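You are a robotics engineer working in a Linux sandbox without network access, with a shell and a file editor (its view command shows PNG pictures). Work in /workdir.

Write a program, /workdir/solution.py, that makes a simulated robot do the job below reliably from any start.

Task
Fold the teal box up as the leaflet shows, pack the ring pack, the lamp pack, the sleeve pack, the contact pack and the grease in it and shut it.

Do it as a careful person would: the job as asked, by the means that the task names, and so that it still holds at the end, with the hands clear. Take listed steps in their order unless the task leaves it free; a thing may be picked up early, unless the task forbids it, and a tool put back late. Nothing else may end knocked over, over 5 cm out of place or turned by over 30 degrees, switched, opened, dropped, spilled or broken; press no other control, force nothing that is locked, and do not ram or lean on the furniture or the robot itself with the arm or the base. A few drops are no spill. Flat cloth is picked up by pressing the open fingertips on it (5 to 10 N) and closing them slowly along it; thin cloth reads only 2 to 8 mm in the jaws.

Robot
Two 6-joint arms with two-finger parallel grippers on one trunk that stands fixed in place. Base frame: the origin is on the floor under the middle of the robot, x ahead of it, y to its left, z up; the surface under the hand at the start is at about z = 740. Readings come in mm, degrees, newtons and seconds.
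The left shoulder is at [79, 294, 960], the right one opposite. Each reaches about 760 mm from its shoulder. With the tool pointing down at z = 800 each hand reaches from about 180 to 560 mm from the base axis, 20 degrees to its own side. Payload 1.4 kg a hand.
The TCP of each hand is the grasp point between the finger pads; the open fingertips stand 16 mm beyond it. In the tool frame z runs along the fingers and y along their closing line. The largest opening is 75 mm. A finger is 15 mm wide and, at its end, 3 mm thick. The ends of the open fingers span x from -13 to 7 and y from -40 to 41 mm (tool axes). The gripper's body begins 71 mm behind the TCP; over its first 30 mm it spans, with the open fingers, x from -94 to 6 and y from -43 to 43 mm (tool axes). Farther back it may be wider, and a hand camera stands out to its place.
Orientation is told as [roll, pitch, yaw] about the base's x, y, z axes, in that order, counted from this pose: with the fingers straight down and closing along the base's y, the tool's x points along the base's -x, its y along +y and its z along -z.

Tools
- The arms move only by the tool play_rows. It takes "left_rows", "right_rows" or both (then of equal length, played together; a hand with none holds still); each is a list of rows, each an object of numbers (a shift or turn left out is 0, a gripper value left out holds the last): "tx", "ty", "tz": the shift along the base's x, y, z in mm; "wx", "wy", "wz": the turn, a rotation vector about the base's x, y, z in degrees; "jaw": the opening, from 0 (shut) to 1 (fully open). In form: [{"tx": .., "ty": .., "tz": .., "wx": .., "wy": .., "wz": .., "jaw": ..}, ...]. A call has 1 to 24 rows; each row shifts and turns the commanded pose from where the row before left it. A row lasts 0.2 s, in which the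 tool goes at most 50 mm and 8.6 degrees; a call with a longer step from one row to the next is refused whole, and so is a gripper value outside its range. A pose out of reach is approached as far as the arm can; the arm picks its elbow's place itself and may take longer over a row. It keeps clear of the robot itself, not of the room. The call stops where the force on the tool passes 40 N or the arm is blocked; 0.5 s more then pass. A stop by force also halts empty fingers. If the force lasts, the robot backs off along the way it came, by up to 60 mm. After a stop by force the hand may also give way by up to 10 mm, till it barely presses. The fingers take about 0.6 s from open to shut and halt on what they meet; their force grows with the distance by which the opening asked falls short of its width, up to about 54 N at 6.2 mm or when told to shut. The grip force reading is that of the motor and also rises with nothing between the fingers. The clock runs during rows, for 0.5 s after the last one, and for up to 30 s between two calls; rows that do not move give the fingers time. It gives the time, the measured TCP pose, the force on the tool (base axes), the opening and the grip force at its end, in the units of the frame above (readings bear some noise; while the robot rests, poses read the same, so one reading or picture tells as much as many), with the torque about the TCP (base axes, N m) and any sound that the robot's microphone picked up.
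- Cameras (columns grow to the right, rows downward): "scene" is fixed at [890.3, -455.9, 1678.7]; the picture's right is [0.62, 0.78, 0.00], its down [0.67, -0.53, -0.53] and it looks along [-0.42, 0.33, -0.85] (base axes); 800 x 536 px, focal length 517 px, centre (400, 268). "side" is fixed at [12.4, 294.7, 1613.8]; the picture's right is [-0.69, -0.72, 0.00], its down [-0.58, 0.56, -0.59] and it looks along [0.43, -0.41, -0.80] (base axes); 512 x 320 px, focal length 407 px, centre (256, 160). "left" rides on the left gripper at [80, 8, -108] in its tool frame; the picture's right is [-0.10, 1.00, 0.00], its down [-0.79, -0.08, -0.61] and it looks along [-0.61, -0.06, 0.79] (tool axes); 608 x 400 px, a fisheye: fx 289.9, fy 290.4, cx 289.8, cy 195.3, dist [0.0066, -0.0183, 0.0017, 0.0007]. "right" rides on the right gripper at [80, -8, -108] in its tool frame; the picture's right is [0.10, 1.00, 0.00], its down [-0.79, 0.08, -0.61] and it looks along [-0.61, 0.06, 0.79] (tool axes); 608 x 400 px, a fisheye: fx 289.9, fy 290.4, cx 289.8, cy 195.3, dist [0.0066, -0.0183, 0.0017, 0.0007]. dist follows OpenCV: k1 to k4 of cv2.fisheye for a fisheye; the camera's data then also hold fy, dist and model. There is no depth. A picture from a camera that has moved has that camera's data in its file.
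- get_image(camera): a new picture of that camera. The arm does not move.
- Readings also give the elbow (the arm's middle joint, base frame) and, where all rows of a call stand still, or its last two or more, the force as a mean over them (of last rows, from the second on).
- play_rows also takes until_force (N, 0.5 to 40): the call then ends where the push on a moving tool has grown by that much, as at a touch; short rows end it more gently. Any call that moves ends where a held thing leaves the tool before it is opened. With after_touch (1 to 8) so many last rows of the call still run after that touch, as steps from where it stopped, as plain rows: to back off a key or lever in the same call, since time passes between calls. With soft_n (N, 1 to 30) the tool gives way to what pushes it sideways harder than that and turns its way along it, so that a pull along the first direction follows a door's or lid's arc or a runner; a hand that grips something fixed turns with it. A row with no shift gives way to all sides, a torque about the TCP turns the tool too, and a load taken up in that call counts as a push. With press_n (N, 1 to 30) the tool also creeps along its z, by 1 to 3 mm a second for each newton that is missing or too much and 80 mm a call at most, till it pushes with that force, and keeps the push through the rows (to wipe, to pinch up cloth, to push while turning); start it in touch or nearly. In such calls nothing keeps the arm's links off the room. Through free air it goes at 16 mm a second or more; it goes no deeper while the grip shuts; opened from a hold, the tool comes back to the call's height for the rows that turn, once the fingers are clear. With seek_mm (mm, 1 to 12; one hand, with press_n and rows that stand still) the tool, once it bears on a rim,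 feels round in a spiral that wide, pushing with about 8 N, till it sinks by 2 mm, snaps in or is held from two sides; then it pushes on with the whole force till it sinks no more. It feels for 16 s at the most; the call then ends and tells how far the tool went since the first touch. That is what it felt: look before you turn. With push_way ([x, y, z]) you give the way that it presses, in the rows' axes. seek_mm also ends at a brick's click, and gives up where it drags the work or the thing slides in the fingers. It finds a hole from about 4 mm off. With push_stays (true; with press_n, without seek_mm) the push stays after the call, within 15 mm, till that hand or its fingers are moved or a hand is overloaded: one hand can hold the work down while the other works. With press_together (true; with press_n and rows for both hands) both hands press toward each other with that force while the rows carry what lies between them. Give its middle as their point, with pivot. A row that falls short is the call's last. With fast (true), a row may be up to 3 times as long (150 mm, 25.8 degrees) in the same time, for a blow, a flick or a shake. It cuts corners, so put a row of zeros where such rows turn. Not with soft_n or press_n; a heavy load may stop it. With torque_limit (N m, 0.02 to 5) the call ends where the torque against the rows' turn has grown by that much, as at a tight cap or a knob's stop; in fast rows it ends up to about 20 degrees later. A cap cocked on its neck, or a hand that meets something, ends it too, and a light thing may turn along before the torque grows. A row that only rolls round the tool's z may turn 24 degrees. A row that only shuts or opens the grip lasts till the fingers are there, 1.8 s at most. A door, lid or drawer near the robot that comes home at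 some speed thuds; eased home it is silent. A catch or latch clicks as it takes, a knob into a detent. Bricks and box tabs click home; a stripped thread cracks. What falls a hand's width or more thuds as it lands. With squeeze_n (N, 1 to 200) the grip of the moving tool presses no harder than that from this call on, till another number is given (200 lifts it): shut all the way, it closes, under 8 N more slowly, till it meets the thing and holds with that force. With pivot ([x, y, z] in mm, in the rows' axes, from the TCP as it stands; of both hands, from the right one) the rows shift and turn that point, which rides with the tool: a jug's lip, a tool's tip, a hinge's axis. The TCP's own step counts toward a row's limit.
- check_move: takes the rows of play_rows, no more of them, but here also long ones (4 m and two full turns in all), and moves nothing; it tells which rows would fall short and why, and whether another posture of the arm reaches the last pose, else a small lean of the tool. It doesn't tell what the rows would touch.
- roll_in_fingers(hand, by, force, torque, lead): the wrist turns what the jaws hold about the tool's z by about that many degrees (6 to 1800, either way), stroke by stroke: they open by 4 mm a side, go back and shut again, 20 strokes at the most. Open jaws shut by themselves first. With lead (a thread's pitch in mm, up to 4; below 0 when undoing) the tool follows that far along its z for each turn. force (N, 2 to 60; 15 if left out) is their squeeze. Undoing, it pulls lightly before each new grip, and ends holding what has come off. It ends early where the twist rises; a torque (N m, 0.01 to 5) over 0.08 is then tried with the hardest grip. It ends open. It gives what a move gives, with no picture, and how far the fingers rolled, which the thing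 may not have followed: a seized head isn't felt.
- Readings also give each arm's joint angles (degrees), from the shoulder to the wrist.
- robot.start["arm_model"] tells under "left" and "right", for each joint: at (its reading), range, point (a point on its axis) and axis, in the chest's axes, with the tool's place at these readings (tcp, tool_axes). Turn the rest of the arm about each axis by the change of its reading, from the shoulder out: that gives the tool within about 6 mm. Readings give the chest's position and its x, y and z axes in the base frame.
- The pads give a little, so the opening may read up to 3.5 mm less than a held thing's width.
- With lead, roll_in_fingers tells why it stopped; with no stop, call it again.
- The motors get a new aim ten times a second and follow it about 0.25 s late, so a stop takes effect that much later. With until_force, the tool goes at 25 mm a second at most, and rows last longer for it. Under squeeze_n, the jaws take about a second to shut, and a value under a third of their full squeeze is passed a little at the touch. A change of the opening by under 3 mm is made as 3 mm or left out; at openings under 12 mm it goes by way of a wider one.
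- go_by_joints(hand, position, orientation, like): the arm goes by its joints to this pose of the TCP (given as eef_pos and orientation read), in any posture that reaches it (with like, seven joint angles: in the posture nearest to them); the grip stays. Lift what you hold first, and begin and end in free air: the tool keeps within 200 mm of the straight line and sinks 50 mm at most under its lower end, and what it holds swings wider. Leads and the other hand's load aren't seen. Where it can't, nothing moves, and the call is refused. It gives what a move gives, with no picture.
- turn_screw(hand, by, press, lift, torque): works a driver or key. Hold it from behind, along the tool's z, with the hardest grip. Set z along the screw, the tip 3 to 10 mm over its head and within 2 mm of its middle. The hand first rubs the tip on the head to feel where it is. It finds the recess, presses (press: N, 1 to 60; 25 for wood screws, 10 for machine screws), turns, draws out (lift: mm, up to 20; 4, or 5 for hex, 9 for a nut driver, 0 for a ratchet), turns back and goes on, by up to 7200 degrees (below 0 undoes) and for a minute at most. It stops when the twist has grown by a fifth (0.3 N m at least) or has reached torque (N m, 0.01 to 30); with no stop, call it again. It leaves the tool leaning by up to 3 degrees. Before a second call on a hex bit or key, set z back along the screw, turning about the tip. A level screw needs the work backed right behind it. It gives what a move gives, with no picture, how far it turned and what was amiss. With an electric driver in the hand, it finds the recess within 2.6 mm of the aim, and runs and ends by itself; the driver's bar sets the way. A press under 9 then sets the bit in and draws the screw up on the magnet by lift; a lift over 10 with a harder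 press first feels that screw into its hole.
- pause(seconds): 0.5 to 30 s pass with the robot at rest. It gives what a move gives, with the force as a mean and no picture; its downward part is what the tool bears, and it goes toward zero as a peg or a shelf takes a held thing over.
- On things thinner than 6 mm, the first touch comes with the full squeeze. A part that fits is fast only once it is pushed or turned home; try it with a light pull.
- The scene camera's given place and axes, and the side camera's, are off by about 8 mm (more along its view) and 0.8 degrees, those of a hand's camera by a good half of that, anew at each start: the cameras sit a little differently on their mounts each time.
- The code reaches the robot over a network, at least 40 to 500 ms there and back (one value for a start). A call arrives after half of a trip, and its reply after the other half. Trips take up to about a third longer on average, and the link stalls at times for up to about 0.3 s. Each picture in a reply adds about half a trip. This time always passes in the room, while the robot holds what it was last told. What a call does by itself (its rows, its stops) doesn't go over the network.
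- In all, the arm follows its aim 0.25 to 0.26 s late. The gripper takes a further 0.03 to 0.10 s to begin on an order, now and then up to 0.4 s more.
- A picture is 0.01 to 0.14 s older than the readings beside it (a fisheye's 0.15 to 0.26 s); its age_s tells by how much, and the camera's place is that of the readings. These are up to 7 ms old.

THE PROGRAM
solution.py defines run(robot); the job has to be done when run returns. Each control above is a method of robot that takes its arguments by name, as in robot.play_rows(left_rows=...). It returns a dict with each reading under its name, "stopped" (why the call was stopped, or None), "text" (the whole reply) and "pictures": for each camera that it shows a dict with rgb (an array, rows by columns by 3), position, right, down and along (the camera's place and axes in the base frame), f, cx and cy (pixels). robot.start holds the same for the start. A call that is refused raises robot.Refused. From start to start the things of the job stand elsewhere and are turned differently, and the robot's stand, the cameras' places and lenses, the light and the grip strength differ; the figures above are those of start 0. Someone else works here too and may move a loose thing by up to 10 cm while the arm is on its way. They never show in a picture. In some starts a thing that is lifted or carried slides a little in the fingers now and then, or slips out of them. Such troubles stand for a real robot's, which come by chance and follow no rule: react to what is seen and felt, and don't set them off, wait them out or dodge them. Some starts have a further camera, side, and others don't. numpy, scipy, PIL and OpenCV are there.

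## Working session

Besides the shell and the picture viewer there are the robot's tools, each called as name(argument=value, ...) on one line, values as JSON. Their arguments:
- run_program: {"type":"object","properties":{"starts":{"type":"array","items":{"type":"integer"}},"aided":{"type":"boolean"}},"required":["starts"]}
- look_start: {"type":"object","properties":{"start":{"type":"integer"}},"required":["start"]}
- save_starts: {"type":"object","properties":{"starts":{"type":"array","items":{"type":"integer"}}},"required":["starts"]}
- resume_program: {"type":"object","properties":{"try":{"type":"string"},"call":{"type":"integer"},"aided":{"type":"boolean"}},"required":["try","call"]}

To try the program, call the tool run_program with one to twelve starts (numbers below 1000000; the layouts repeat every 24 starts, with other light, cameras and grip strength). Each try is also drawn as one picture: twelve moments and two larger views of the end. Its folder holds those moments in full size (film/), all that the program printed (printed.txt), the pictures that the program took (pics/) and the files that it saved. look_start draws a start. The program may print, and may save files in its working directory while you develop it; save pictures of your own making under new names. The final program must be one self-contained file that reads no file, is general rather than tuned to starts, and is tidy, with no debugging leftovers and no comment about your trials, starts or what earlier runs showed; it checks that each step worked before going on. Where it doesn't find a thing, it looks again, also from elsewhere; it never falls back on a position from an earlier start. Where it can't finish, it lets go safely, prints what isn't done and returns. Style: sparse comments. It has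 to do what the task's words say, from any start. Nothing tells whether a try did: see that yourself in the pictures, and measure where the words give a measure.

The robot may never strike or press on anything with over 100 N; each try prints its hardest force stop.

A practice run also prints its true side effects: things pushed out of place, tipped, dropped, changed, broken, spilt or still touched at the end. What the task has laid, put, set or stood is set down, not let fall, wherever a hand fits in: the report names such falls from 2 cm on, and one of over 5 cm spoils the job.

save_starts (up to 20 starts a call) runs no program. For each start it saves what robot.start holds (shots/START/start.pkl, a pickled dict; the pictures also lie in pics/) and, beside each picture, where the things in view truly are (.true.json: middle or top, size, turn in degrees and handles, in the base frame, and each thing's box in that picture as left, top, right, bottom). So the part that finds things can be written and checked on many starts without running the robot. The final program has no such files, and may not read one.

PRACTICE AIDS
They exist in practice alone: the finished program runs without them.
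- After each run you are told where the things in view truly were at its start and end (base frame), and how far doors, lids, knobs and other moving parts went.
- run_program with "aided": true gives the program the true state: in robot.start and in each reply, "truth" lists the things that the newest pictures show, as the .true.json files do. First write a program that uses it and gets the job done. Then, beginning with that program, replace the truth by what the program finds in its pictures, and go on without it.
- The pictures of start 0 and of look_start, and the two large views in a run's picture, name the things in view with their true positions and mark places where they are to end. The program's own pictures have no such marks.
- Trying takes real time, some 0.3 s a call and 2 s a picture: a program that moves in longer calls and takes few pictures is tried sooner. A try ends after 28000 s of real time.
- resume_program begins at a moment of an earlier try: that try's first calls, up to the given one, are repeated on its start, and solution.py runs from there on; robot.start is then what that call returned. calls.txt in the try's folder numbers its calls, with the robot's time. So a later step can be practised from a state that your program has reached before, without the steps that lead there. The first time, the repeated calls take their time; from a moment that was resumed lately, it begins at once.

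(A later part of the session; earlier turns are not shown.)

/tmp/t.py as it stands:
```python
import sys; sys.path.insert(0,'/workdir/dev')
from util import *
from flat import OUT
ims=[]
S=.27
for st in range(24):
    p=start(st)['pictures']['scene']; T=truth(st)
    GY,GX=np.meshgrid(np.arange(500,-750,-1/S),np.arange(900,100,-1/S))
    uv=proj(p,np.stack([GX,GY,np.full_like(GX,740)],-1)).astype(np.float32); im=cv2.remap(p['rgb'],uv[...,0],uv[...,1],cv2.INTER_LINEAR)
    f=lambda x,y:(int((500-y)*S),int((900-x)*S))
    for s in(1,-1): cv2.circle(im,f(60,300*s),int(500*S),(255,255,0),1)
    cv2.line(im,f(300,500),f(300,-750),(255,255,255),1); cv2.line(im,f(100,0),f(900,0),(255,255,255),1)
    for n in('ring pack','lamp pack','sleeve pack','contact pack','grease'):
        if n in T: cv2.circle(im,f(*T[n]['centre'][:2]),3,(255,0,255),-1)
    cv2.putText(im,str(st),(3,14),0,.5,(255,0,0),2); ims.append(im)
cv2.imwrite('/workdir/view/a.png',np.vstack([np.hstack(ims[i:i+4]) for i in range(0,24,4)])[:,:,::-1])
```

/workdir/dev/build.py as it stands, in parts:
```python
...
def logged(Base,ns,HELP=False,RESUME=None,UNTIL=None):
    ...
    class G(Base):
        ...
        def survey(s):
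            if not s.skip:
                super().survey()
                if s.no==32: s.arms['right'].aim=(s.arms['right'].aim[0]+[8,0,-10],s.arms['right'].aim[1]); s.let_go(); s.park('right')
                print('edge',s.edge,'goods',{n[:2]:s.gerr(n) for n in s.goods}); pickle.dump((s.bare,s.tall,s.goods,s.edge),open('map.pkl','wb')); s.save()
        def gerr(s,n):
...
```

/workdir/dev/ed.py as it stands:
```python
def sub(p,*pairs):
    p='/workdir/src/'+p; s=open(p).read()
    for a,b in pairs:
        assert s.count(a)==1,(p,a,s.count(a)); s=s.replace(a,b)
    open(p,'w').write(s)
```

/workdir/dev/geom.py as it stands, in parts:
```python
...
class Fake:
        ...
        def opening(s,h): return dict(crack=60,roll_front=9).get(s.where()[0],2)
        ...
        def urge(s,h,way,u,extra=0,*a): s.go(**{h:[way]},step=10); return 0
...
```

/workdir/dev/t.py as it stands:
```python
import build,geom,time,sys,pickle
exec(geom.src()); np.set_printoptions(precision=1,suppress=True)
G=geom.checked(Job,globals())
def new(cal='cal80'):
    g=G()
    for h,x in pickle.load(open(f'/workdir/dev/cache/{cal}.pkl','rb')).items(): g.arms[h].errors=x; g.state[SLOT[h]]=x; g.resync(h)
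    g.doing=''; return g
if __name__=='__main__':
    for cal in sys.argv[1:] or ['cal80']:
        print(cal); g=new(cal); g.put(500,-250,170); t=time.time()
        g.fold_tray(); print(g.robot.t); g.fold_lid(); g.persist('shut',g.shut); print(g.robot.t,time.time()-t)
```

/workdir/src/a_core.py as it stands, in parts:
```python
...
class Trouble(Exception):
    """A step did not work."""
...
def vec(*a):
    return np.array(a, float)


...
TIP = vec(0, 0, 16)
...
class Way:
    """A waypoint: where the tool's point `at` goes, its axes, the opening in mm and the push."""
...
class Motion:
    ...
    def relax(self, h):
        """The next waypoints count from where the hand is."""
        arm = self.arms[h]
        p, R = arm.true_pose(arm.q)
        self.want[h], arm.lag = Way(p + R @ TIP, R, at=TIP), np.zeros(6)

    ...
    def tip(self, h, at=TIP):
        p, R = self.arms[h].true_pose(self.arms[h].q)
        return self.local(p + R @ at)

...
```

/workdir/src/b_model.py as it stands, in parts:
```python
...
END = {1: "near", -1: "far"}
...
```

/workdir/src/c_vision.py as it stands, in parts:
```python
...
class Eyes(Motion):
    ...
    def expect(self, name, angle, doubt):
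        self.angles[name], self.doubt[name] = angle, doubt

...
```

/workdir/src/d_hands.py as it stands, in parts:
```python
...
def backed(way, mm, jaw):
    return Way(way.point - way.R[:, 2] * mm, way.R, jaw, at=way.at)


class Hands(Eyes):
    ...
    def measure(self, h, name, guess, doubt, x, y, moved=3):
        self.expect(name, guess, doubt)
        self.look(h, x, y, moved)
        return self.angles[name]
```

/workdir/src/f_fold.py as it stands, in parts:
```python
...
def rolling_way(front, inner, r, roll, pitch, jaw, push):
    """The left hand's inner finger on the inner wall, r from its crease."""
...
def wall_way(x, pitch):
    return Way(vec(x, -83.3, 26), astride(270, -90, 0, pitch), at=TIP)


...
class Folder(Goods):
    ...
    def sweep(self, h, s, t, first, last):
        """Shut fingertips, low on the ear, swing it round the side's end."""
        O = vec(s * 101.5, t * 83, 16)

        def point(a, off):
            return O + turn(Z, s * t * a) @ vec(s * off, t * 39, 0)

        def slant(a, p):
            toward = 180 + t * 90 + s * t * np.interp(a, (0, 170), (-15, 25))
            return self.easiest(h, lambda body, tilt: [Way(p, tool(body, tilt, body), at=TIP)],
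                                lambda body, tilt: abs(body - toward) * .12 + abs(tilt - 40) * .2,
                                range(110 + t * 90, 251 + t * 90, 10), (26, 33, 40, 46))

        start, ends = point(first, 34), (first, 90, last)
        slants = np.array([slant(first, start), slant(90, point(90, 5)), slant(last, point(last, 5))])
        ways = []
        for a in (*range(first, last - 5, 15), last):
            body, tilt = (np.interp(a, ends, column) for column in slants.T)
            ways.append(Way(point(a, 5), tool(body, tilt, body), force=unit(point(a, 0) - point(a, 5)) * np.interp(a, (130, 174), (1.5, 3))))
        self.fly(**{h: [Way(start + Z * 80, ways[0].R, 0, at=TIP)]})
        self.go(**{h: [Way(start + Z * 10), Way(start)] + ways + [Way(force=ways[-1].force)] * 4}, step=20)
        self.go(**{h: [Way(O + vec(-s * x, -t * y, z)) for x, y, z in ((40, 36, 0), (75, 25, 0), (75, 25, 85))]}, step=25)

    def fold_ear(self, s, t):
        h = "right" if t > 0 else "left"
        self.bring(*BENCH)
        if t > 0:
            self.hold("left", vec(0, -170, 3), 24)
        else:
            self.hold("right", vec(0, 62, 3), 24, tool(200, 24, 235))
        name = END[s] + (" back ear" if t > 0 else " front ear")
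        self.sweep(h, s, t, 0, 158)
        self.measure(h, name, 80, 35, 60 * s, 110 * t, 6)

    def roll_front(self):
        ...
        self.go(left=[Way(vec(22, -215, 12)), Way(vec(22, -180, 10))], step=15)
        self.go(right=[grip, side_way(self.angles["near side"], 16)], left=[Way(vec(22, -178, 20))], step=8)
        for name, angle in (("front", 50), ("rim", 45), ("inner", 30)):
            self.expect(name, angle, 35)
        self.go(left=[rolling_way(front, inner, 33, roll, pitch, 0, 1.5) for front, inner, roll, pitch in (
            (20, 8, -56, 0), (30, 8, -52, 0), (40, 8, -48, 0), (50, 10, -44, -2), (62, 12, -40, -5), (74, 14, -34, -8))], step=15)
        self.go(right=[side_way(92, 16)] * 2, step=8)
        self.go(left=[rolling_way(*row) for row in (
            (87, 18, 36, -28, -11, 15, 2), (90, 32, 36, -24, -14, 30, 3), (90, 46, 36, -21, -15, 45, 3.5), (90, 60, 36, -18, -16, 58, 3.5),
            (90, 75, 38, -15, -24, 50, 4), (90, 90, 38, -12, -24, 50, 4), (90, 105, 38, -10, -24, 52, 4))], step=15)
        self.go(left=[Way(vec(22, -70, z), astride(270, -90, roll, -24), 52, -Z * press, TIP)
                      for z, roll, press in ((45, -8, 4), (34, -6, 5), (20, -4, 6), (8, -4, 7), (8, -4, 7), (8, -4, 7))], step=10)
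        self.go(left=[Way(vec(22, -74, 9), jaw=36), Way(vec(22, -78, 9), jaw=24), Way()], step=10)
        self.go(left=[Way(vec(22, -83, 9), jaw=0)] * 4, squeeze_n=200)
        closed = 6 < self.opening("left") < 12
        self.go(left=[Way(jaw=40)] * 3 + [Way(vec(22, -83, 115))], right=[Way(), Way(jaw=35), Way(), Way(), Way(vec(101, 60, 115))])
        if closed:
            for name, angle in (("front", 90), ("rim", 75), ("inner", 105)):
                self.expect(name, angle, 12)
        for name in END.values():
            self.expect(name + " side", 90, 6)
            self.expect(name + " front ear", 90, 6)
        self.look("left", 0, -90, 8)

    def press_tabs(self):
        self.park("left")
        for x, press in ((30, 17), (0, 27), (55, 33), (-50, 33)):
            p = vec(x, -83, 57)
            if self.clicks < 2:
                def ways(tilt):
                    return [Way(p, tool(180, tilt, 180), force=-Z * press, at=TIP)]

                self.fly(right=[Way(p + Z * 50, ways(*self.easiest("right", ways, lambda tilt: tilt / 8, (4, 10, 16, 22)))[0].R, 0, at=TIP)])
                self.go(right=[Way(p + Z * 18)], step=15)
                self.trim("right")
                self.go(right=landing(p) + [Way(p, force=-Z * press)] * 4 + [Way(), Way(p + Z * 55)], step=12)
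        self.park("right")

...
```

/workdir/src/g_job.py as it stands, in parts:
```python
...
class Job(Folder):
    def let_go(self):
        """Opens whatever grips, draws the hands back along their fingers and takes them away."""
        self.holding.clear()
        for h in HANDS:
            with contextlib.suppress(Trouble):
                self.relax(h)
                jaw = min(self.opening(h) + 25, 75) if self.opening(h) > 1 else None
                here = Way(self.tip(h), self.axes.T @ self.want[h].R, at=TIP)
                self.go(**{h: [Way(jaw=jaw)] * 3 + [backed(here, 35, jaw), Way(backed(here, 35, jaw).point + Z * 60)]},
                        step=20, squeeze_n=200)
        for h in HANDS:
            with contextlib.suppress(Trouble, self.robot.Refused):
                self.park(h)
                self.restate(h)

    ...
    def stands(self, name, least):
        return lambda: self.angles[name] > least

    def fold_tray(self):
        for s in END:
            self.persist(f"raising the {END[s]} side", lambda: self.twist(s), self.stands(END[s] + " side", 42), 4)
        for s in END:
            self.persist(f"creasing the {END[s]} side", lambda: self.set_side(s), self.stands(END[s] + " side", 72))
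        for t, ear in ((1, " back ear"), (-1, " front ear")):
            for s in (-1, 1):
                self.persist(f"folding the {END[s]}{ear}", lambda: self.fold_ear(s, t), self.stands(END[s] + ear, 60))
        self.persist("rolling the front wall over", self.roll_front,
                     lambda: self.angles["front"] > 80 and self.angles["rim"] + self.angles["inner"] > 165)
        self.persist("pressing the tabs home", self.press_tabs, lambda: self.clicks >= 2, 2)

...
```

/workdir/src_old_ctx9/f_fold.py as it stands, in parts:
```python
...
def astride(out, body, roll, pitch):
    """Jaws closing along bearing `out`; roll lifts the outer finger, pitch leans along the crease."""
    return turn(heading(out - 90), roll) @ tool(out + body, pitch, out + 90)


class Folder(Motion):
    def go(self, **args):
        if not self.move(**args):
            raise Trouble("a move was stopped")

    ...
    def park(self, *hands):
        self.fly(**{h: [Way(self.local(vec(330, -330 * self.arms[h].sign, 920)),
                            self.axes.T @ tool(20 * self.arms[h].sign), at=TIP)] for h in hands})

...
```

```bash
cd /workdir && ls runs | tail -12; for d in runs/068_*; do echo "--- $d"; awk '/^== 9/{p=1} p' $d/out.txt | cut -c1-210 | head -32; done
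```

```text
066_start8
066_start9
067_start0
067_start17
067_start20
067_start32
067_start8
067_start9
068_start0
068_start17
068_start32
068_start9
--- runs/068_start0
== 9 folding the near front ear after #177 real 21
#178 sweep t=384 l[137 -121 95] e[1 1 -1] F[0 0 2] o0/42 | 
#179 sweep t=390 l[95 -44 21] e[12 4 5] F[0 -2 1] o0/41 | RFe=163 R=78
#180 sweep t=392 l[29 -60 95] e[2 -2 -6] F[6 -7 -1] o0/41 | RFe=88
#181 look t=395 l[92 -174 174] e[1 1 -1] F[0 1 0] o0/41 | 
 fit left ok 192/1 e[-1. -5.9 -0.1] RFe:57/88 RBe:107/91
== 10 rolling the front wall over after #182 real 22
#183 rise t=398 r[-3 59 108] e[-1 -3 -2] F[-3 1 -1] o0/41 | 
#184 look t=400 r[109 36 175] e[-3 -1 0] F[-2 0 1] o0/41 | 
 fit right ok 228/0 e[0.3 -2.7 -0.3] 
#186 roll_front t=404 l[24 -250 108] e[2 0 -2] F[-1 1 0] o0/41 r[115 61 101] e[-2 0 2] F[4 -2 1] o44/0 | 
#187 roll_front t=406 l[25 -241 47] e[3 -1 2] F[0 0 2] o0/42 r[103 36 31] e[-3 1 2] F[0 0 3] o44/0 | 
#188 roll_front t=408 r[103 35 30] e[-2 0 1] F[-2 -1 1] o2/54 | 435,-202,190 R=80
#189 roll_front t=409 r[107 39 52] e[2 0 -3] F[0 1 -3] o2/54 | 431,-203,190 t5 z759 R=79
#190 roll_front t=412 l[24 -181 12] e[2 -1 2] F[2 -2 1] o0/41 | 
#191 roll_front t=414 l[26 -181 14] e[4 -3 -6] F[0 0 -4] o0/41 r[108 34 29] e[2 -1 0] F[1 2 15] o2/54 | 433,-201,190 t1 z744 R=82 F=10 T=5 I=4
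#192 roll_front t=418 l[26 -109 90] e[4 -5 -2] F[4 -8 -1] o0/41 | 433,-202,190 t1 z743 F=74 T=6 I=5
#193 roll_front t=420 r[101 35 29] e[1 0 0] F[2 -1 17] o2/54 | 433,-201,190 RFe=89 R=92
#194 roll_front t=424 l[27 -49 64] e[5 -6 18] F[2 -4 8] o53/0 | 433,-202,190 RFe=90 F=90 T=66 I=16 LFe=118 L=81
#195 roll_front t=426 l[27 -74 48] e[5 -4 40] F[2 -4 19] o52/0 | T=68 I=34 LFe=121 L=92
#196 roll_front t=429 l[23 -73 50] e[1 5 41] F[3 -5 12] o29/28 | RFe=111 F=91 T=30 I=82 LFe=115
#197 roll_front t=431 l[23 -79 50] e[1 4 41] F[2 -3 12] o19/54 | RFe=101 T=-6 I=128 LFe=102
#198 roll_front t=433 l[23 -83 109] e[1 0 -6] F[5 -10 -2] o40/2 r[101 58 112] e[0 -2 -3] F[0 -1 -3] o35/0 | 425,-185,190 t14 z785 RFe=88 R=87 F=79 T=27 I=92 LFe=88 B=2 L=87
#199 look t=436 l[39 -150 173] e[2 1 -2] F[-2 2 1] o40/0 | 427,-201,190 F=52 T=16 I=67 B=0
 fit left ok 200/0 e[-0.4 -2.5 0.3] T:9/16 RBe:103/91
#201 look t=441 r[74 39 174] e[-1 0 -1] F[1 0 1] o35/0 | LFe=87
 fit right ok 264/0 e[0.2 -0.8 0.1] 
#203 roll_front t=444 l[25 -248 108] e[3 2 -2] F[-1 1 -1] o0/41 r[98 61 100] e[-1 0 0] F[-2 0 0] o45/0 | 
#204 roll_front t=446 l[24 -240 49] e[2 0 4] F[2 -1 2] o0/42 r[99 37 32] e[-2 2 2] F[2 0 3] o45/0 | 
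#205 roll_front t=448 r[99 37 32] e[-2 2 3] F[1 0 1] o2/54 | 429,-200,190 R=91
#206 roll_front t=450 l[25 -181 13] e[3 -1 3] F[1 -3 2] o0/42 | 
#207 roll_front t=452 l[25 -179 18] e[3 -1 -2] F[0 0 -1] o0/41 r[99 38 31] e[-2 3 2] F[0 2 17] o2/54 | 
--- runs/068_start17
== 9 folding the near front ear after #204 real 21
#205 sweep t=399 l[136 -123 94] e[0 -1 -2] F[-2 4 0] o0/39 | 
#206 sweep t=404 l[92 -47 21] e[10 2 5] F[1 -3 2] o0/39 | R=77 RFe=158
#207 sweep t=406 l[26 -60 96] e[0 -2 -5] F[1 -1 -1] o0/38 | RFe=84
#208 look t=409 l[91 -173 173] e[-2 0 -2] F[-1 2 0] o0/39 | 
 fit left ok 187/1 e[-1.3 -3.6 -0.7] RFe:50/84
== 10 rolling the front wall over after #209 real 22
#210 rise t=411 r[1 64 107] e[3 1 -3] F[1 -1 -4] o0/37 | 
#211 look t=413 r[110 38 175] e[-1 0 0] F[-1 1 0] o0/37 | 
 fit right ok 230/0 e[-0.2 -1.4 -0.8] 
#213 roll_front t=416 l[21 -251 108] e[-1 -1 -2] F[0 2 -3] o0/39 r[119 61 101] e[1 1 3] F[1 -1 1] o45/0 | 
#214 roll_front t=418 l[22 -242 47] e[0 -2 2] F[4 -1 3] o0/38 r[105 35 32] e[-1 0 3] F[1 2 2] o45/0 | 
#215 roll_front t=420 r[104 35 32] e[-2 0 3] F[-1 0 1] o2/51 | 439,-203,190 R=79
#216 roll_front t=421 r[109 39 53] e[3 1 -2] F[4 -3 -1] o2/51 | 433,-204,190 t5 z759 RBe=88
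#217 roll_front t=423 l[22 -182 12] e[0 -2 2] F[2 -1 2] o0/39 | 
#218 roll_front t=426 l[22 -182 14] e[0 -4 -6] F[-1 0 -3] o0/38 r[110 36 30] e[4 1 1] F[2 -1 15] o2/51 | 436,-204,189 R=81 I=4 T=5 F=10
#219 roll_front t=429 l[22 -109 89] e[0 -5 -3] F[1 -3 -2] o0/38 | R=80 RFe=86 I=6 T=7 F=73
#220 roll_front t=431 r[103 35 30] e[3 0 1] F[2 -1 14] o2/51 | R=92 RFe=89 I=5 T=6
#221 roll_front t=434 l[23 -48 62] e[1 -5 16] F[5 -10 8] o50/0 | R=91 RFe=95 L=82 I=14 T=70 F=91 LFe=122
#222 roll_front t=437 l[24 -73 50] e[2 -3 42] F[2 -5 21] o53/0 | RFe=102 L=92 I=13 T=82 LFe=126
#223 roll_front t=439 l[21 -71 52] e[-1 7 43] F[2 -5 12] o34/51 | RFe=104 I=14 LFe=125
#224 roll_front t=440 l[20 -72 52] e[-2 11 43] F[3 -4 13] o32/42 | 
#225 roll_front t=443 ["left hand out of reach, approached as far as the arm can: row 1 (row 1: the arm can't take that pose from this"] l[21 -79 65] e[-1 4 -50] F[0 0 2] o40/0 r[101 35 32] e[0 -25 -83] F[1 0 0
rolling the front wall over: a pose was out of reach
#226 let_go t=446 l[32 -90 95] e[-3 -7 -62] F[0 -1 -2] o65/0 | 438,-208,188 RFe=88 LBe=87 I=21 T=46 F=52 LFe=87
#227 let_go t=447 STOP stopped in row 6 (right hand): the force on the tool passed its limit r[105 28 10] e[5 -21 -115] F[-1 0 2] o27/0 | 437,-209,188 R=86 RFe=84
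#228 park t=450 l[26 -515 190] e[0 0 0] F[-5 1 1] o65/0 | 
#229 restate t=451 | 
#230 rise t=453 r[96 29 99] e[-3 0 -11] F[-2 1 -3] o27/0 | 
#231 park t=455 r[116 75 180] e[-6 -3 -10] F[0 0 0] o27/0 | 
#232 restate t=456 | 
#233 look t=460 l[57 -154 176] e[2 -1 1] F[2 -6 -2] o65/0 | 
--- runs/068_start32
== 9 folding the near front ear after #144 real 17
#145 sweep t=277 l[135 -122 93] e[-1 0 -3] F[-3 5 -2] o0/42 | 
#146 sweep t=282 l[92 -44 21] e[10 4 5] F[0 -2 0] o0/42 | R=76 RFe=162
#147 sweep t=285 l[26 -56 95] e[0 2 -6] F[1 1 -1] o0/42 | RFe=86
#148 look t=287 l[92 -170 172] e[-3 2 -3] F[-1 2 1] o0/43 | 
 fit left ok 195/0 e[-0. -3.1 0.2] RBe:103/92 RFe:61/86
== 10 rolling the front wall over after #149 real 17
#150 rise t=290 r[10 61 109] e[6 -3 -1] F[1 0 -4] o0/43 | 
#151 look t=291 r[77 40 174] e[2 0 -1] F[1 -1 -1] o0/43 | 
 fit right ok 263/2 e[3. -0.8 0. ] 
#153 roll_front t=295 l[23 -248 108] e[1 2 -2] F[-1 1 -1] o0/42 r[119 61 100] e[3 0 1] F[-3 0 0] o45/0 | 
#154 roll_front t=296 l[21 -239 48] e[-1 1 3] F[0 -2 2] o0/42 r[106 34 32] e[0 -1 3] F[1 0 3] o45/0 | 
#155 roll_front t=298 r[106 34 31] e[0 -1 2] F[1 1 1] o2/55 | 435,-210,186 R=81
#156 roll_front t=300 r[109 38 53] e[5 0 -2] F[0 0 -1] o2/55 | 430,-210,187 t5 z759 R=79
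#157 roll_front t=301 l[23 -180 12] e[1 0 2] F[3 -3 2] o0/42 | 
#158 roll_front t=304 l[22 -180 12] e[0 -2 -8] F[0 -1 -2] o0/42 r[113 36 28] e[7 1 -1] F[0 -1 12] o2/56 | 430,-211,186 t1 z743 R=81 B=1 F=7 T=4 I=3
#159 roll_front t=307 l[24 -108 89] e[2 -3 -3] F[4 -5 -1] o0/42 | F=71 T=6 I=5
#160 roll_front t=309 r[107 37 28] e[6 2 -2] F[0 -1 14] o2/54 | R=92 RFe=89 F=72
#161 roll_front t=311 l[23 -43 65] e[1 0 19] F[6 -11 8] o50/0 | 431,-214,186 B=0 RFe=90 F=90 T=66 I=15 LFe=119 L=80
#162 roll_front t=314 l[22 -68 49] e[0 2 41] F[2 -6 17] o53/0 | T=68 I=33 LFe=123 L=92
#163 roll_front t=316 l[19 -69 53] e[-3 9 44] F[-1 2 12] o27/16 | 431,-215,186 RFe=109 F=91 T=40 I=69 LFe=119
#164 roll_front t=317 l[14 -65 59] e[-8 18 50] F[3 -3 11] o0/43 | 431,-216,186 RBe=91 RFe=90 F=90 T=52 I=52 LFe=116 L=89
#165 roll_front t=320 l[22 -86 108] e[0 -3 -7] F[-3 4 -1] o40/0 r[105 61 113] e[4 1 -2] F[1 -2 -4] o35/0 | R=85 RFe=86 F=51 T=36 I=38 LFe=88 L=79
#166 look t=322 l[60 -177 173] e[-1 2 -2] F[0 1 0] o40/0 | 
 fit left ok 185/0 e[1.8 -1.2 0.6] T:24/36 I:50/38
#168 bring t=326 l[70 -171 95] e[0 -1 2] F[1 -1 0] o0/42 r[-49 128 95] e[1 -2 2] F[-5 2 0] o0/41 | 
#169 bring t=330 l[80 -185 99] e[0 1 -4] F[2 -3 -1] o0/43 r[-69 98 103] e[2 -1 0] F[1 -1 -1] o0/41 | 433,-203,189 
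#170 look t=332 r[67 139 176] e[-1 1 1] F[-3 1 0] o0/41 | 
 fit right ok 159/6 e[-1. -0.9 0.1] 
#172 look t=333 l[44 -178 172] e[4 1 -3] F[4 -5 -2] o0/42 | 
 fit left ok 227/0 e[-2.6 1.2 0.4] RBe:117/91 T:3/36 I:64/38
#174 look t=335 r[77 42 175] e[2 2 0] F[1 -1 -1] o0/41 | 
--- runs/068_start9
== 9 folding the near front ear after #132 real 15
#133 sweep t=244 l[137 -123 95] e[2 -1 -1] F[-1 3 0] o0/45 | 
#134 sweep t=249 l[94 -45 21] e[12 4 5] F[1 -2 0] o0/45 | R=76 RFe=164
#135 sweep t=251 l[28 -59 98] e[1 -1 -3] F[-3 5 -1] o0/45 | RFe=87
#136 look t=254 l[93 -175 174] e[2 -1 -1] F[0 -1 0] o0/45 | 
 fit left ok 189/0 e[-1.4 -4.2 0.5] RFe:61/87 RBe:97/90
== 10 rolling the front wall over after #137 real 15
#138 rise t=256 r[0 59 107] e[1 -3 -3] F[-1 0 -4] o0/42 | 
#139 look t=258 r[108 35 177] e[-3 -1 2] F[-2 0 1] o0/41 | 
 fit right ok 220/0 e[0.2 -1.8 0.2] 
#141 roll_front t=261 l[24 -251 109] e[2 -1 -1] F[-2 0 0] o0/44 r[119 59 101] e[-1 -1 2] F[-1 0 1] o45/0 | 
#142 roll_front t=262 l[24 -241 47] e[2 -1 2] F[4 -2 4] o0/44 r[105 34 32] e[-2 -1 3] F[1 2 3] o45/0 | 
#143 roll_front t=264 r[105 33 32] e[-2 -2 3] F[1 0 1] o2/58 | 444,-201,190 R=79
#144 roll_front t=265 r[108 37 53] e[2 -1 -2] F[0 -2 -2] o2/58 | 440,-201,191 t5 z758 R=78 RBe=89
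#145 roll_front t=267 l[24 -182 13] e[2 -2 3] F[2 -2 2] o0/45 | 440,-202,191 t5 z759 
#146 roll_front t=270 l[25 -182 14] e[3 -4 -6] F[0 -1 -2] o0/45 r[111 33 30] e[4 -2 1] F[-1 1 18] o2/58 | 439,-200,190 t2 z745 R=82 F=10 T=5 I=4
#147 roll_front t=272 l[24 -108 91] e[2 -4 -1] F[5 -9 -1] o0/45 | 439,-200,190 R=80 F=74 T=7 I=6
#148 roll_front t=274 r[103 34 31] e[3 -1 1] F[2 0 16] o2/58 | R=92 RFe=89 F=75 T=6 I=5
#149 roll_front t=277 l[24 -47 65] e[2 -4 19] F[1 -2 8] o50/0 | RFe=90 F=90 T=66 I=15 L=80 LFe=118
#150 roll_front t=279 l[25 -70 46] e[3 0 38] F[1 -3 16] o53/0 | T=67 I=35 L=92 LFe=120
#151 roll_front t=281 l[22 -74 48] e[0 4 39] F[-1 4 12] o29/28 | 439,-201,190 RFe=101 F=91 T=18 I=100 LFe=109
#152 roll_front t=283 l[22 -84 41] e[0 -1 32] F[-2 7 9] o9/58 | 440,-201,190 RFe=90 F=90 T=50 I=125 L=87 LFe=90
#153 roll_front t=285 l[25 -84 111] e[3 -1 -4] F[-6 8 -1] o40/0 r[102 58 114] e[1 -2 -1] F[0 -1 -2] o35/0 | 433,-196,191 R=86 RFe=87 F=51 T=30 I=63 L=80 LFe=87
#154 look t=288 l[58 -183 174] e[2 -1 -1] F[0 2 0] o40/0 | LBe=85
 fit left ok 171/19 e[-2.3 -1.4 0.1] F:69/51 T:75/30 I:105/63
#156 look t=291 r[111 36 176] e[0 -1 1] F[2 1 -1] o35/0 | 
 fit right ok 257/0 e[-0.6 -1.3 -0.6] 
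#158 roll_front t=294 l[24 -249 109] e[2 1 -1] F[-1 0 0] o0/44 r[97 60 102] e[-3 -1 2] F[-1 0 -1] o45/0 | 
#159 roll_front t=296 l[25 -240 48] e[3 0 3] F[3 -3 3] o0/45 r[99 35 32] e[-2 0 3] F[0 1 2] o45/0 | 
#160 roll_front t=297 r[100 35 32] e[-1 0 2] F[1 0 0] o2/58 | 433,-196,190 R=90 RFe=88
#161 roll_front t=299 l[26 -181 12] e[4 -1 2] F[2 -2 3] o0/45 | 
#162 roll_front t=301 l[26 -180 18] e[4 -2 -2] F[0 1 -1] o0/44 r[101 36 30] e[0 1 1] F[-1 0 13] o2/58 | 
```

```bash
cd /workdir && cat dev/e2.py; for r in 047 048 049 050; do ls -d runs/${r}_*; done; cat runs/047_start80/out.txt | cut -c1-200 | tail -30; cat runs/048_start80/out.txt | cut -c1-200 | tail -30
```

```text
def slant(g,h,p,toward,tilt=40,ways=None):
    best=max((min(12,*(g.ease(h,Way(q,tool(a,t,a),at=TIP)) for q in p))-.15*abs(a-toward)-.2*abs(t-tilt),a,t) for a in range(toward-70,toward+71,10) for t in (tilt-8,tilt,tilt+6))
    print('slant',best); return tool(best[1],best[2],best[1])
def sweep_ear(g,h,s,t,top=150,r=40,z=16):
    O=vec(s*101.5,t*83,z); W=[]
    for a in range(0,top+1,15):
        c,n=np.cos(np.radians(a)),np.sin(np.radians(a)); u=vec(-s*n,t*c,0); m=vec(s*c,t*n,0)
        W.append(Way(O+u*r+m*5,force=-m*1.5))
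    p=O+vec(s*42,t*r,0); q=O+vec(-s*56,-t*8,0); R=slant(g,h,[p,W[-1].point,q],180+t*90)
    g.fly(**{h:[Way(p+Z*75,R,0,at=TIP)]})
    g.go(**{h:[Way(p+Z*10),Way(p)]+W+[Way()]*4},step=20)
    g.go(**{h:[Way(q),Way(q+vec(-s*20,0,0)),Way(q+vec(-s*20,0,80))]},step=25)
def chain(F,H,r=35):
    u=lambda a:vec(0,-np.cos(np.radians(a)),np.sin(np.radians(a))); n=u(F+H+90)
    return vec(0,-86.8,1.5)+u(F)*52.9+u(F+min(H,90))*6.8+u(F+H)*r-n*1.5,n
def roll_over(g,x=10):
    R=lambda roll,pitch=0:astride(270,-90,roll,pitch); A=lambda jaw:finger(-1,jaw); X0=X*x
    g.fly(left=[Way(vec(x,-240,45),R(-58),0,at=TIP)])
    g.go(left=[Way(vec(x,-205,17)),Way(vec(x,-168,12))],step=15)
    W=[]
    for F,H,roll,pitch,jaw,f in [(0,37,-58,0,0,1),(12,37,-55,0,0,2),(25,38,-50,0,0,2),(38,40,-45,-2,0,2),(50,42,-40,-5,0,2),(62,45,-34,-8,15,2),(75,48,-28,-11,35,2.5),(87,52,-22,-14,55,3),(90,62,-18,-16,62,3.5)]:
        p,n=chain(F,H); W.append(Way(p+X0,R(roll,pitch),jaw,n*f,A(jaw)))
    g.go(left=W,step=15); W=[]
    for H,roll in [(75,-15),(90,-12),(105,-10),(120,-8),(135,-6)]:
        p,n=chain(90,H,38); jaw=p[1]+92; W.append(Way(p+X0,R(roll,-22),jaw,n*4,A(jaw)))
    g.go(left=W+[Way(force=n*4)]*2,step=12); W=[]
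    for H in (150,165):
        p,n=chain(90,H,40); jaw=p[1]+91; W.append(Way(p+X0,R(-4,-22),jaw,-Z*2,A(jaw)))
    g.go(left=W+[Way()]*2,step=8)
    g.go(left=[Way(vec(x,-83,14),jaw=0,at=TIP)]*5,squeeze_n=200)
    g.go(left=[Way(jaw=50)]*5)
def hold_base(g,press=24):
    p=vec(0,62,3); g.hold('right',p,tool(200,24,235),press)
def prise(g,x=25):
    p=vec(102,15,28); R=astride(0,90,0,-8); O=vec(-60,330,0); T=rotvec(unit(vec(-1,-.3,0))*4.5)
    g.fly(right=[Way(p+vec(12,0,70),R,45,at=TIP)]); g.go(right=[Way(p)],step=20)
    g.go(right=[Way(jaw=0)]*4,squeeze_n=200)
    g.go(right=[Way(O+T@(p-O),T@R)],step=8)
    L=lambda roll:astride(270,-90,roll,0)
    g.fly(left=[Way(vec(x,-240,45),L(-58),0,at=TIP)])
    g.go(left=[Way(vec(x,-215,12)),Way(vec(x,-180,10))],step=15)
    g.go(right=[Way(p,R),Way(force=-Z*10)],left=[Way(vec(x,-178,20))],step=8)
    W=[]
    for F,roll in [(20,-56),(30,-52),(40,-48),(50,-44),(58,-40)]:
        q,n=chain(F,8,30); W.append(Way(q+X*x,L(roll),0,n*1.5))
    g.go(left=W,step=15)
    g.go(left=[Way(chain(20,0,40)[0]+X*x,L(-52)),Way(vec(x,-240,45))],right=[Way(),Way(jaw=35),Way(),Way(),Way(p+vec(10,0,70))],step=25)
def roll_over(g,x=10):
    R=lambda roll,pitch=0:astride(270,-90,roll,pitch); A=lambda jaw:finger(-1,jaw); X0=X*x
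    g.fly(left=[Way(vec(x,-230,35),R(-55),0,at=TIP)])
    g.go(left=[Way(vec(x,-205,20)),Way(vec(x,-170,18))],step=15)
    W=[]
    for F,H,roll,pitch,jaw,f in [(25,5,-55,0,0,1.5),(38,8,-50,0,0,1.5),(50,10,-45,-2,0,1.5),(62,12,-40,-5,0,1.5),(75,14,-34,-8,0,1.5),(87,18,-28,-11,15,2),(90,32,-24,-14,30,3),(90,46,-21,-15,45,3.5),(90,60,-18,-16,58,3.5)]:
        p,n=chain(F,H); W.append(Way(p+X0,R(roll,pitch),jaw,n*f,A(jaw)))
    g.go(left=W,step=15); W=[]
    for H,roll in [(75,-15),(90,-12),(105,-10),(120,-8),(135,-6)]:
        p,n=chain(90,H,38); jaw=p[1]+92; W.append(Way(p+X0,R(roll,-22),jaw,n*4,A(jaw)))
    g.go(left=W[:2]); g.go(left=W[2:]+[Way(force=n*4)]*2,step=12); W=[]
    for H in (150,165):
        p,n=chain(90,H,40); jaw=p[1]+91; W.append(Way(p+X0,R(-4,-22),jaw,-Z*2,A(jaw)))
    g.go(left=W+[Way()]*2,step=8)
    g.go(left=[Way(vec(x,-83,16),jaw=0,at=TIP)]*5,squeeze_n=200)
    g.go(left=[Way(jaw=50)]*5)
def ear(g,s,ramp=22,top=170):
    bend=lambda a:-np.interp(a,(128,150,160,170,180),(0,12,19,26,30))
    w=ew(s,0,0,28,30,48); g.fly(left=[Way(w.point+Z*30,w.R,30,at=TIP)])
    g.go(left=[ew(s,0,0,28,30,b) for b in(52,32)],step=12); g.trim('left')
    g.go(left=[ew(s,0,0,28,30,b) for b in(28,0)],step=10)
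    g.go(left=[Way(jaw=0)]*4,squeeze_n=200); g.arms['left'].lag*=0
    if g.read['left_opening']<1.2 and not g.quiet: raise Trouble('missed')
    g.go(left=[ew(s,ramp*k,0,28*(1-k)) for k in (.3,.6,1)]+[ew(s,ramp,a,0) for a in range(15,121,15)],step=30)
    g.go(left=[ew(s,ramp,a,bend(a)) for a in np.linspace(130,top,7)]+[Way()]*15)
    g.go(left=[ew(s,ramp,a,bend(a)) for a in (155,140,128,92)]+[Way(jaw=22)]*3+[ew(s,ramp,92,0,22,35)])
    g.go(left=[Way(g.tip('left')+Z*50)])
def cracks(g):
    g.S,g.N,g.push,g.rows=8,20,.1,10
    for s in (-1,1):
        for k in range(3):
            g.true_frame(); g.crease('right',[vec(s*124,-83,0)],270,60.5,most=50)
            if g.now(SIDES[s][:-4]+'front ear')>12: break
def roll2(g,x=10):
    R=lambda roll,pitch=0:astride(270,-90,roll,pitch); A=lambda jaw:finger(-1,jaw); X0=X*x
    W=[]
    for F,H,roll,pitch,jaw,f in [(40,25,-45,-2,0,0),(52,32,-40,-5,0,0),(62,42,-33,-8,10,1),(71,52,-26,-12,35,1.5),(78,62,-20,-15,58,2),(83,75,-15,-20,58,2.5),(86,90,-12,-22,50,3)]:
        p,n=chain(F,H,38); W.append(Way(p+X0,R(roll,pitch),jaw,n*f,A(jaw)))
    g.go(left=[Way(chain(70,30)[0]+X0,R(-25,-12),20,at=A(20))]+W[:1],step=20)
    g.go(left=W[1:5],step=15); g.go(left=W[5:],step=15); W=[]
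    for H,roll in [(105,-10),(120,-8),(135,-6)]:
        p,n=chain(88,H,38); jaw=p[1]+92; W.append(Way(p+X0,R(roll,-22),jaw,n*4,A(jaw)))
    g.go(left=W+[Way(force=n*4)]*2,step=12); W=[]
    for H in (150,165):
        p,n=chain(90,H,40); jaw=p[1]+91; W.append(Way(p+X0,R(-4,-22),jaw,-Z*2,A(jaw)))
    g.go(left=W+[Way()]*2,step=8)
    g.go(left=[Way(vec(x,-83,16),jaw=0,at=TIP)]*5,squeeze_n=200)
    g.go(left=[Way(jaw=50)]*5)
def side_grip(sig,y=35,r=28,pitch=-20):
    S=turn(Y,90-sig); return Way(vec(101.5,y,1.5)+S@Z*r,S@astride(0,-90,0,pitch),at=TIP)
def front(g,x=22,press=16):
    w=side_grip(76); O=vec(-60,330,0); T=rotvec(unit(vec(-1,-.3,0))*4.5)
    g.fly(right=[Way(w.point-w.R[:,2]*70,w.R,45,at=TIP)]); g.go(right=[w],step=20)
    g.go(right=[Way(jaw=0)]*4,squeeze_n=200)
    g.go(right=[Way(O+T@(w.point-O),T@w.R)],step=8)
    R=lambda roll,pitch=0:astride(270,-90,roll,pitch); A=lambda jaw:finger(-1,jaw); X0=X*x
    g.fly(left=[Way(vec(x,-240,45),R(-58),0,at=TIP)])
    g.go(left=[Way(vec(x,-215,12)),Way(vec(x,-180,10))],step=15)
    g.go(right=[w,Way(force=-Z*press)],left=[Way(vec(x,-178,20))],step=8)
    g.true_frame()
    def ways(rows,r=33):
        return [Way(chain(F,H,r)[0]+X0,R(roll,pitch),jaw,chain(F,H)[1]*f,A(jaw)) for F,H,roll,pitch,jaw,f in rows]
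    g.go(left=ways([(20,8,-56,0,0,1.5),(30,8,-52,0,0,1.5),(40,8,-48,0,0,1.5),(50,10,-44,-2,0,1.5),(62,12,-40,-5,0,1.5),(74,14,-34,-8,0,1.5)]),step=15)
    u=side_grip(92); u.force=-Z*press; g.go(right=[u,Way(force=u.force)],step=8)
    g.go(left=ways([(87,18,-28,-11,15,2),(90,32,-24,-14,30,3),(90,46,-21,-15,45,3.5),(90,60,-18,-16,58,3.5)],36),step=15); W=[]
    for H,roll in [(75,-15),(90,-12),(105,-10),(120,-8),(135,-6)]:
        p,n=chain(90,H,38); jaw=p[1]+92; W.append(Way(p+X0,R(roll,-24),jaw,n*4,A(jaw)))
    g.go(left=W[:2]); g.go(left=W[2:]+[Way(force=n*4)]*2,step=12); W=[]
    for H in (150,165):
        p,n=chain(90,H,40); jaw=p[1]+91; W.append(Way(p+X0,R(-5,-24),jaw,-Z*2,A(jaw)))
    g.go(left=W+[Way()]*2,step=8)
    g.go(left=[Way(vec(x,-83,16),jaw=0,at=TIP)]*5,squeeze_n=200)
    g.go(left=[Way(jaw=50)]*5)
runs/047_start80
runs/048_start80
runs/049_start80
runs/050_start80
#62 go t=170 l[0 -249 56] e[0 1 -4] F[-1 1 -1] o40/0 r[-1 60 97] e[-1 -2 -3] F[1 0 -3] o0/0 | 437,-201,190 LBe=78 L=72 RBe=77 RFe=72 R=72
#63 front t=173 r[124 59 93] e[0 0 0] F[-4 2 1] o45/0 | 437,-201,190 LFe=77
#64 go t=174 r[105 36 31] e[-3 1 2] F[-4 0 0] o45/0 | 437,-201,190 
#65 go t=176 r[106 35 30] e[-3 0 2] F[1 0 1] o2/55 | 438,-202,190 R=76
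#66 go t=178 r[109 39 52] e[2 1 -2] F[4 -3 -1] o2/55 | 434,-203,190 t5 z759 R=74
#67 front t=180 l[22 -239 46] e[0 1 1] F[-1 1 1] o0/42 | 434,-203,190 t5 z759 
#68 go t=182 l[23 -181 12] e[1 -1 2] F[0 -1 1] o0/43 | 434,-203,190 t5 z759 
#69 go t=185 l[23 -181 14] e[1 -3 -6] F[-1 0 -2] o0/42 r[112 35 28] e[4 0 -1] F[2 0 14] o2/55 | 435,-202,189 F=10 I=4 R=76 T=5
#70 go t=188 l[23 -108 90] e[1 -3 -2] F[3 -6 -1] o0/42 | 435,-202,189 F=70 I=6 LFe=82 RFe=83 T=8
#71 go t=191 r[101 36 29] e[0 1 -1] F[2 0 14] o2/55 | 435,-203,189 RFe=89 R=91 T=7
#72 go t=192 l[21 -47 85] e[-1 3 8] F[-3 2 4] o58/0 | 435,-203,189 F=90 I=14 LFe=101 L=73 RFe=90 T=36
#73 go t=194 l[21 -41 65] e[-1 1 9] F[1 -3 6] o51/0 | 435,-203,189 I=13 LFe=109 L=81 T=64
#74 go t=196 l[18 -47 47] e[-4 5 19] F[2 -1 6] o40/1 | 435,-203,189 LFe=105 L=92 T=88
#75 go t=198 l[18 -60 38] e[-4 8 22] F[2 -4 6] o23/3 | 436,-203,189 I=46 LFe=92 L=89 T=90
#76 go t=200 l[18 -77 36] e[-4 6 20] F[1 -2 6] o14/54 | 436,-203,189 I=61 LFe=90 L=90 T=98
#77 go t=202 l[17 -73 36] e[-5 10 20] F[1 -2 3] o50/0 | 436,-203,189 F=86 I=42 LFe=89 L=89 RFe=89 T=82
#78 go t=206 l[23 -67 0] e[1 3 -8] F[1 -4 4] o53/1 | 436,-203,189 F=87 I=54 LFe=89 L=89 RBe=77 RFe=90 R=91 T=85
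#79 go t=208 l[21 -75 2] e[-1 3 -7] F[-3 4 -2] o24/9 | 434,-199,190 F=89 I=72 LFe=90 T=90
#80 go t=210 l[21 -83 3] e[-1 0 -6] F[-1 5 -2] o9/48 | 434,-198,190 F=90 I=109 T=71
#81 go t=212 l[22 -85 3] e[0 -2 -6] F[-2 2 0] o40/0 | 434,-198,190 T=70
#82 go t=214 l[21 -87 102] e[-1 -4 -8] F[2 -3 -2] o40/0 r[102 55 110] e[1 -5 0] F[0 -1 -3] o35/0 | 435,-199,190 
#83 park t=217 l[18 -540 177] e[-2 2 -3] F[4 0 -1] o40/0 | 435,-199,190 LBe=78
```

```bash
cd /workdir && for d in runs/068_*; do echo "--- $d"; awk '/^== 4/{p=1} /^== 10/{p=0} p' $d/out.txt | grep -o "^== [0-9]*\| [LR]=[0-9]*\| [LR][FB]e=[0-9]*" | tr '\n' ' ' | sed 's/== /\n/g' | tr -s ' '; echo; done; grep "^==" runs/068_start32/out.txt
```

```text
--- runs/068_start0

4 R=69 R=105 R=114 R=118 RFe= R=137 RBe= RFe= R=138 RBe= RFe= R=140 RBe= RFe= R=141 RBe= RFe= R=148 RBe= RFe= R=86 RBe= 
5 L=74 LFe=2 L=120 LFe=0 L=135 LFe= LFe= L=136 LBe= L=79 LBe= 
6 L=99 LBe=33 L=80 LBe=16 L=79 L=78 LBe=14 L=72 LBe=166 LBe=89 
7 R=71 RBe=170 RBe=91 
8 LFe=166 L=68 LFe=89 
9 RFe=163 R=78 RFe=88 
--- runs/068_start17

4 R=62 R=68 R=106 R=113 R=117 R=122 RFe=2 R=137 RFe= RBe= R=139 RFe= RBe= R=140 RFe= RBe= R=148 RFe= RBe= R=86 RFe= RBe= 
5 L=74 L=114 L=116 LBe= L=135 LFe= LBe= L=136 LFe= LBe= LFe= LBe= L=79 LFe= 
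6 LBe=35 L=97 LBe=16 L=84 R=85 L=79 LBe=165 L=72 LBe=88 
7 R=72 RBe=167 RBe=89 
8 L=66 LFe=169 L=67 LFe=90 
9 R=77 RFe=158 RFe=84 
--- runs/068_start32

4 R=68 R=105 R=112 R=118 R=122 RBe= R=137 RFe= RBe= R=139 RFe= RBe= R=147 RFe= RBe= R=85 RFe= 
5 L=75 L=113 LFe=0 L=135 LFe= LFe= L=136 LFe= LBe= LBe= L=79 
6 LBe=163 L=71 LBe=86 
7 RBe=172 R=70 RBe=92 
8 LFe=165 L=68 LFe=88 
9 R=76 RFe=162 RFe=86 
--- runs/068_start9

4 RFe=2 R=66 R=103 R=112 R=116 R=137 RFe= RBe= R=138 RFe= RBe= R=139 RFe= RBe= R=140 RFe= RBe= R=147 RFe= RBe= R=85 RFe= RBe= 
5 L=75 L=120 LFe=2 LBe= L=135 LFe= LBe= L=136 LFe= LBe= L=137 LFe= LBe= L=79 LFe= 
6 LBe=164 L=71 LBe=86 
7 R=71 RBe=170 RBe=90 
8 L=68 LFe=164 LFe=86 
9 R=76 RFe=164 RFe=87 
== 1 clearing the table after #20 real 1
== 2 raising the near side after #20 real 1
== 3 raising the far side after #56 real 5
== 4 creasing the near side after #98 real 9
== 5 creasing the far side after #115 real 11
== 6 folding the far back ear after #127 real 13
== 7 folding the near back ear after #132 real 14
== 8 folding the far front ear after #137 real 15
== 9 folding the near front ear after #144 real 17
== 10 rolling the front wall over after #149 real 17
```

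```bash
cd /workdir/dev && cat > /tmp/e.py <<'EOF'
from ed import sub
sub('f_fold.py',
('''        self.go(**{h: [Way(O + vec(-s * x, -t * y, z)) for x, y, z in ((40, 36, 0), (75, 25, 0), (75, 25, 85))]}, step=25)
''','''        back = [Way(way.point, way.R) for way in ways[-2:0:-2]]
        self.go(**{h: back + [Way(start, ways[0].R), Way(start + Z * 85)]}, step=25)
'''),
('''        self.sweep(h, s, t, 0, 158)
        self.measure(h, name, 80, 35, 60 * s, 110 * t, 6)
''','''        # Swept farther, the ear would push its side outward, and it would no longer spring against the front wall.
        self.sweep(h, s, t, 0, 126 if (s, t) == (1, -1) else 110)
        self.measure(h, name, 65, 30, 60 * s, 110 * t, 6)
'''),
('''            (87, 18, 36, -28, -11, 15, 2), (90, 32, 36, -24, -14, 30, 3), (90, 46, 36, -21, -15, 45, 3.5), (90, 60, 36, -18, -16, 58, 3.5),
            (90, 75, 38, -15, -24, 50, 4), (90, 90, 38, -12, -24, 50, 4), (90, 105, 38, -10, -24, 52, 4))], step=15)
        self.go(left=[Way(vec(22, -70, z), astride(270, -90, roll, -24), 52, -Z * press, TIP)
                      for z, roll, press in ((45, -8, 4), (34, -6, 5), (20, -4, 6), (8, -4, 7), (8, -4, 7), (8, -4, 7))], step=10)
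        self.go(left=[Way(vec(22, -74, 9), jaw=36), Way(vec(22, -78, 9), jaw=24), Way()], step=10)
        self.go(left=[Way(vec(22, -83, 9), jaw=0)] * 4, squeeze_n=200)
        closed = 6 < self.opening("left") < 12
        self.go(left=[Way(jaw=40)] * 3 + [Way(vec(22, -83, 115))], right=[Way(), Way(jaw=35), Way(), Way(), Way(vec(101, 60, 115))])
        if closed:
            for name, angle in (("front", 90), ("rim", 75), ("inner", 105)):
                self.expect(name, angle, 12)
''','''            (87, 18, 36, -28, -11, 15, 2), (90, 32, 36, -24, -14, 30, 3), (90, 46, 38, -21, -16, 45, 3.5),
            (90, 60, 40, -18, -20, 54, 4), (90, 75, 42, -15, -24, 56, 5))], step=15)
        self.turn_inner_wall_down()
        self.go(left=[Way(), Way(jaw=40), Way(), Way(), Way(backed(wall_way(22, -24), 70, 40).point + Z * 20, at=TIP)],
                right=[Way(), Way(jaw=35), Way(), Way(), Way(vec(101, 60, 115))])
        for name, angle in (("front", 85), ("rim", 70), ("inner", 100)):
            self.expect(name, angle, 30)
'''),
('''    def press_tabs(self):''','''    def turn_inner_wall_down(self):
        """Goes by how far the finger has sunk. Easing off frees an ear that has got under the wall."""
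        def way(inner, push):
            jaw = 15 + 42 * np.sin(np.radians(max(inner, 80)))
            return rolling_way(90, inner, 42, np.interp(inner, (75, 140), (-15, -5)), -24, jaw, push)

        inner, push = 70, 5
        for _ in range(12):
            self.go(left=[way(a, push) for a in np.linspace(inner, min(inner + 32, 152), 4)[1:]] + [Way(force=way(inner + 32, push).force)], step=10)
            sunk = 56 - self.tip("left", self.want["left"].at)[2]
            before, inner = inner, 90 + np.degrees(np.arcsin(np.clip(sunk / 42, -.5, 1)))
            if inner > 133:
                break
            if inner < before + 6:
                self.go(left=[way(inner - 15, 0), Way()], step=10)
                push = min(push + 3, 16)
        else:
            raise Trouble("the inner wall sticks")
        self.urge("left", Way(vec(22, -74, 8), astride(270, -90, -4, -24), 42, -Z * 3, TIP), -Z, 0, 4, 25)
        self.go(left=[Way(vec(22, -79, 8), jaw=24, force=-Z * 2), Way(force=-Z * 2)], step=10)
        self.go(left=[Way(vec(22, -83, 8), jaw=0, force=-Z * 2)] * 5, squeeze_n=200)

    def press_tabs(self):'''),
('''            self.expect(name + " front ear", 90, 6)
''','''            self.expect(name + " front ear", 85, 10)
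'''),
('''            self.expect(name + " side", 90, 6)
''','''            self.expect(name + " side", 88, 8)
'''))
sub('g_job.py',
('self.stands(END[s] + ear, 60)','self.stands(END[s] + ear, 35)'),
('''                self.relax(h)
                jaw = min(self.opening(h) + 25, 75) if self.opening(h) > 1 else None
                here = Way(self.tip(h), self.axes.T @ self.want[h].R, at=TIP)
                self.go(**{h: [Way(jaw=jaw)] * 3 + [backed(here, 35, jaw), Way(backed(here, 35, jaw).point + Z * 60)]},
                        step=20, squeeze_n=200)
''','''                self.relax(h)
                self.go(**{h: [Way(), Way()]}, step=15)
                self.relax(h)
                jaw = min(self.opening(h) + 25, 75) if self.opening(h) > 1 else None
                clear = backed(Way(self.tip(h), self.axes.T @ self.want[h].R, at=TIP), 35, jaw)
                away = [clear, Way(clear.point + Z * max(110 - clear.point[2], 0))] if self.tip(h)[2] < 110 else []
                self.go(**{h: [Way(jaw=jaw)] * 3 + away}, step=20, squeeze_n=200)
'''))
s=open('build.py').read()
import re
s=s.replace("                if s.no==32: s.arms['right'].aim=(s.arms['right'].aim[0]+[8,0,-10],s.arms['right'].aim[1]); s.let_go(); s.park('right')\n","")
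open('build.py','w').write(s)
EOF
python3 /tmp/e.py && timeout 500 python3 t.py cal80 2>&1 | tail -30
```

```text
Traceback (most recent call last):
  File "/tmp/e.py", line 1, in <module>
    from ed import sub
ModuleNotFoundError: No module named 'ed'
```

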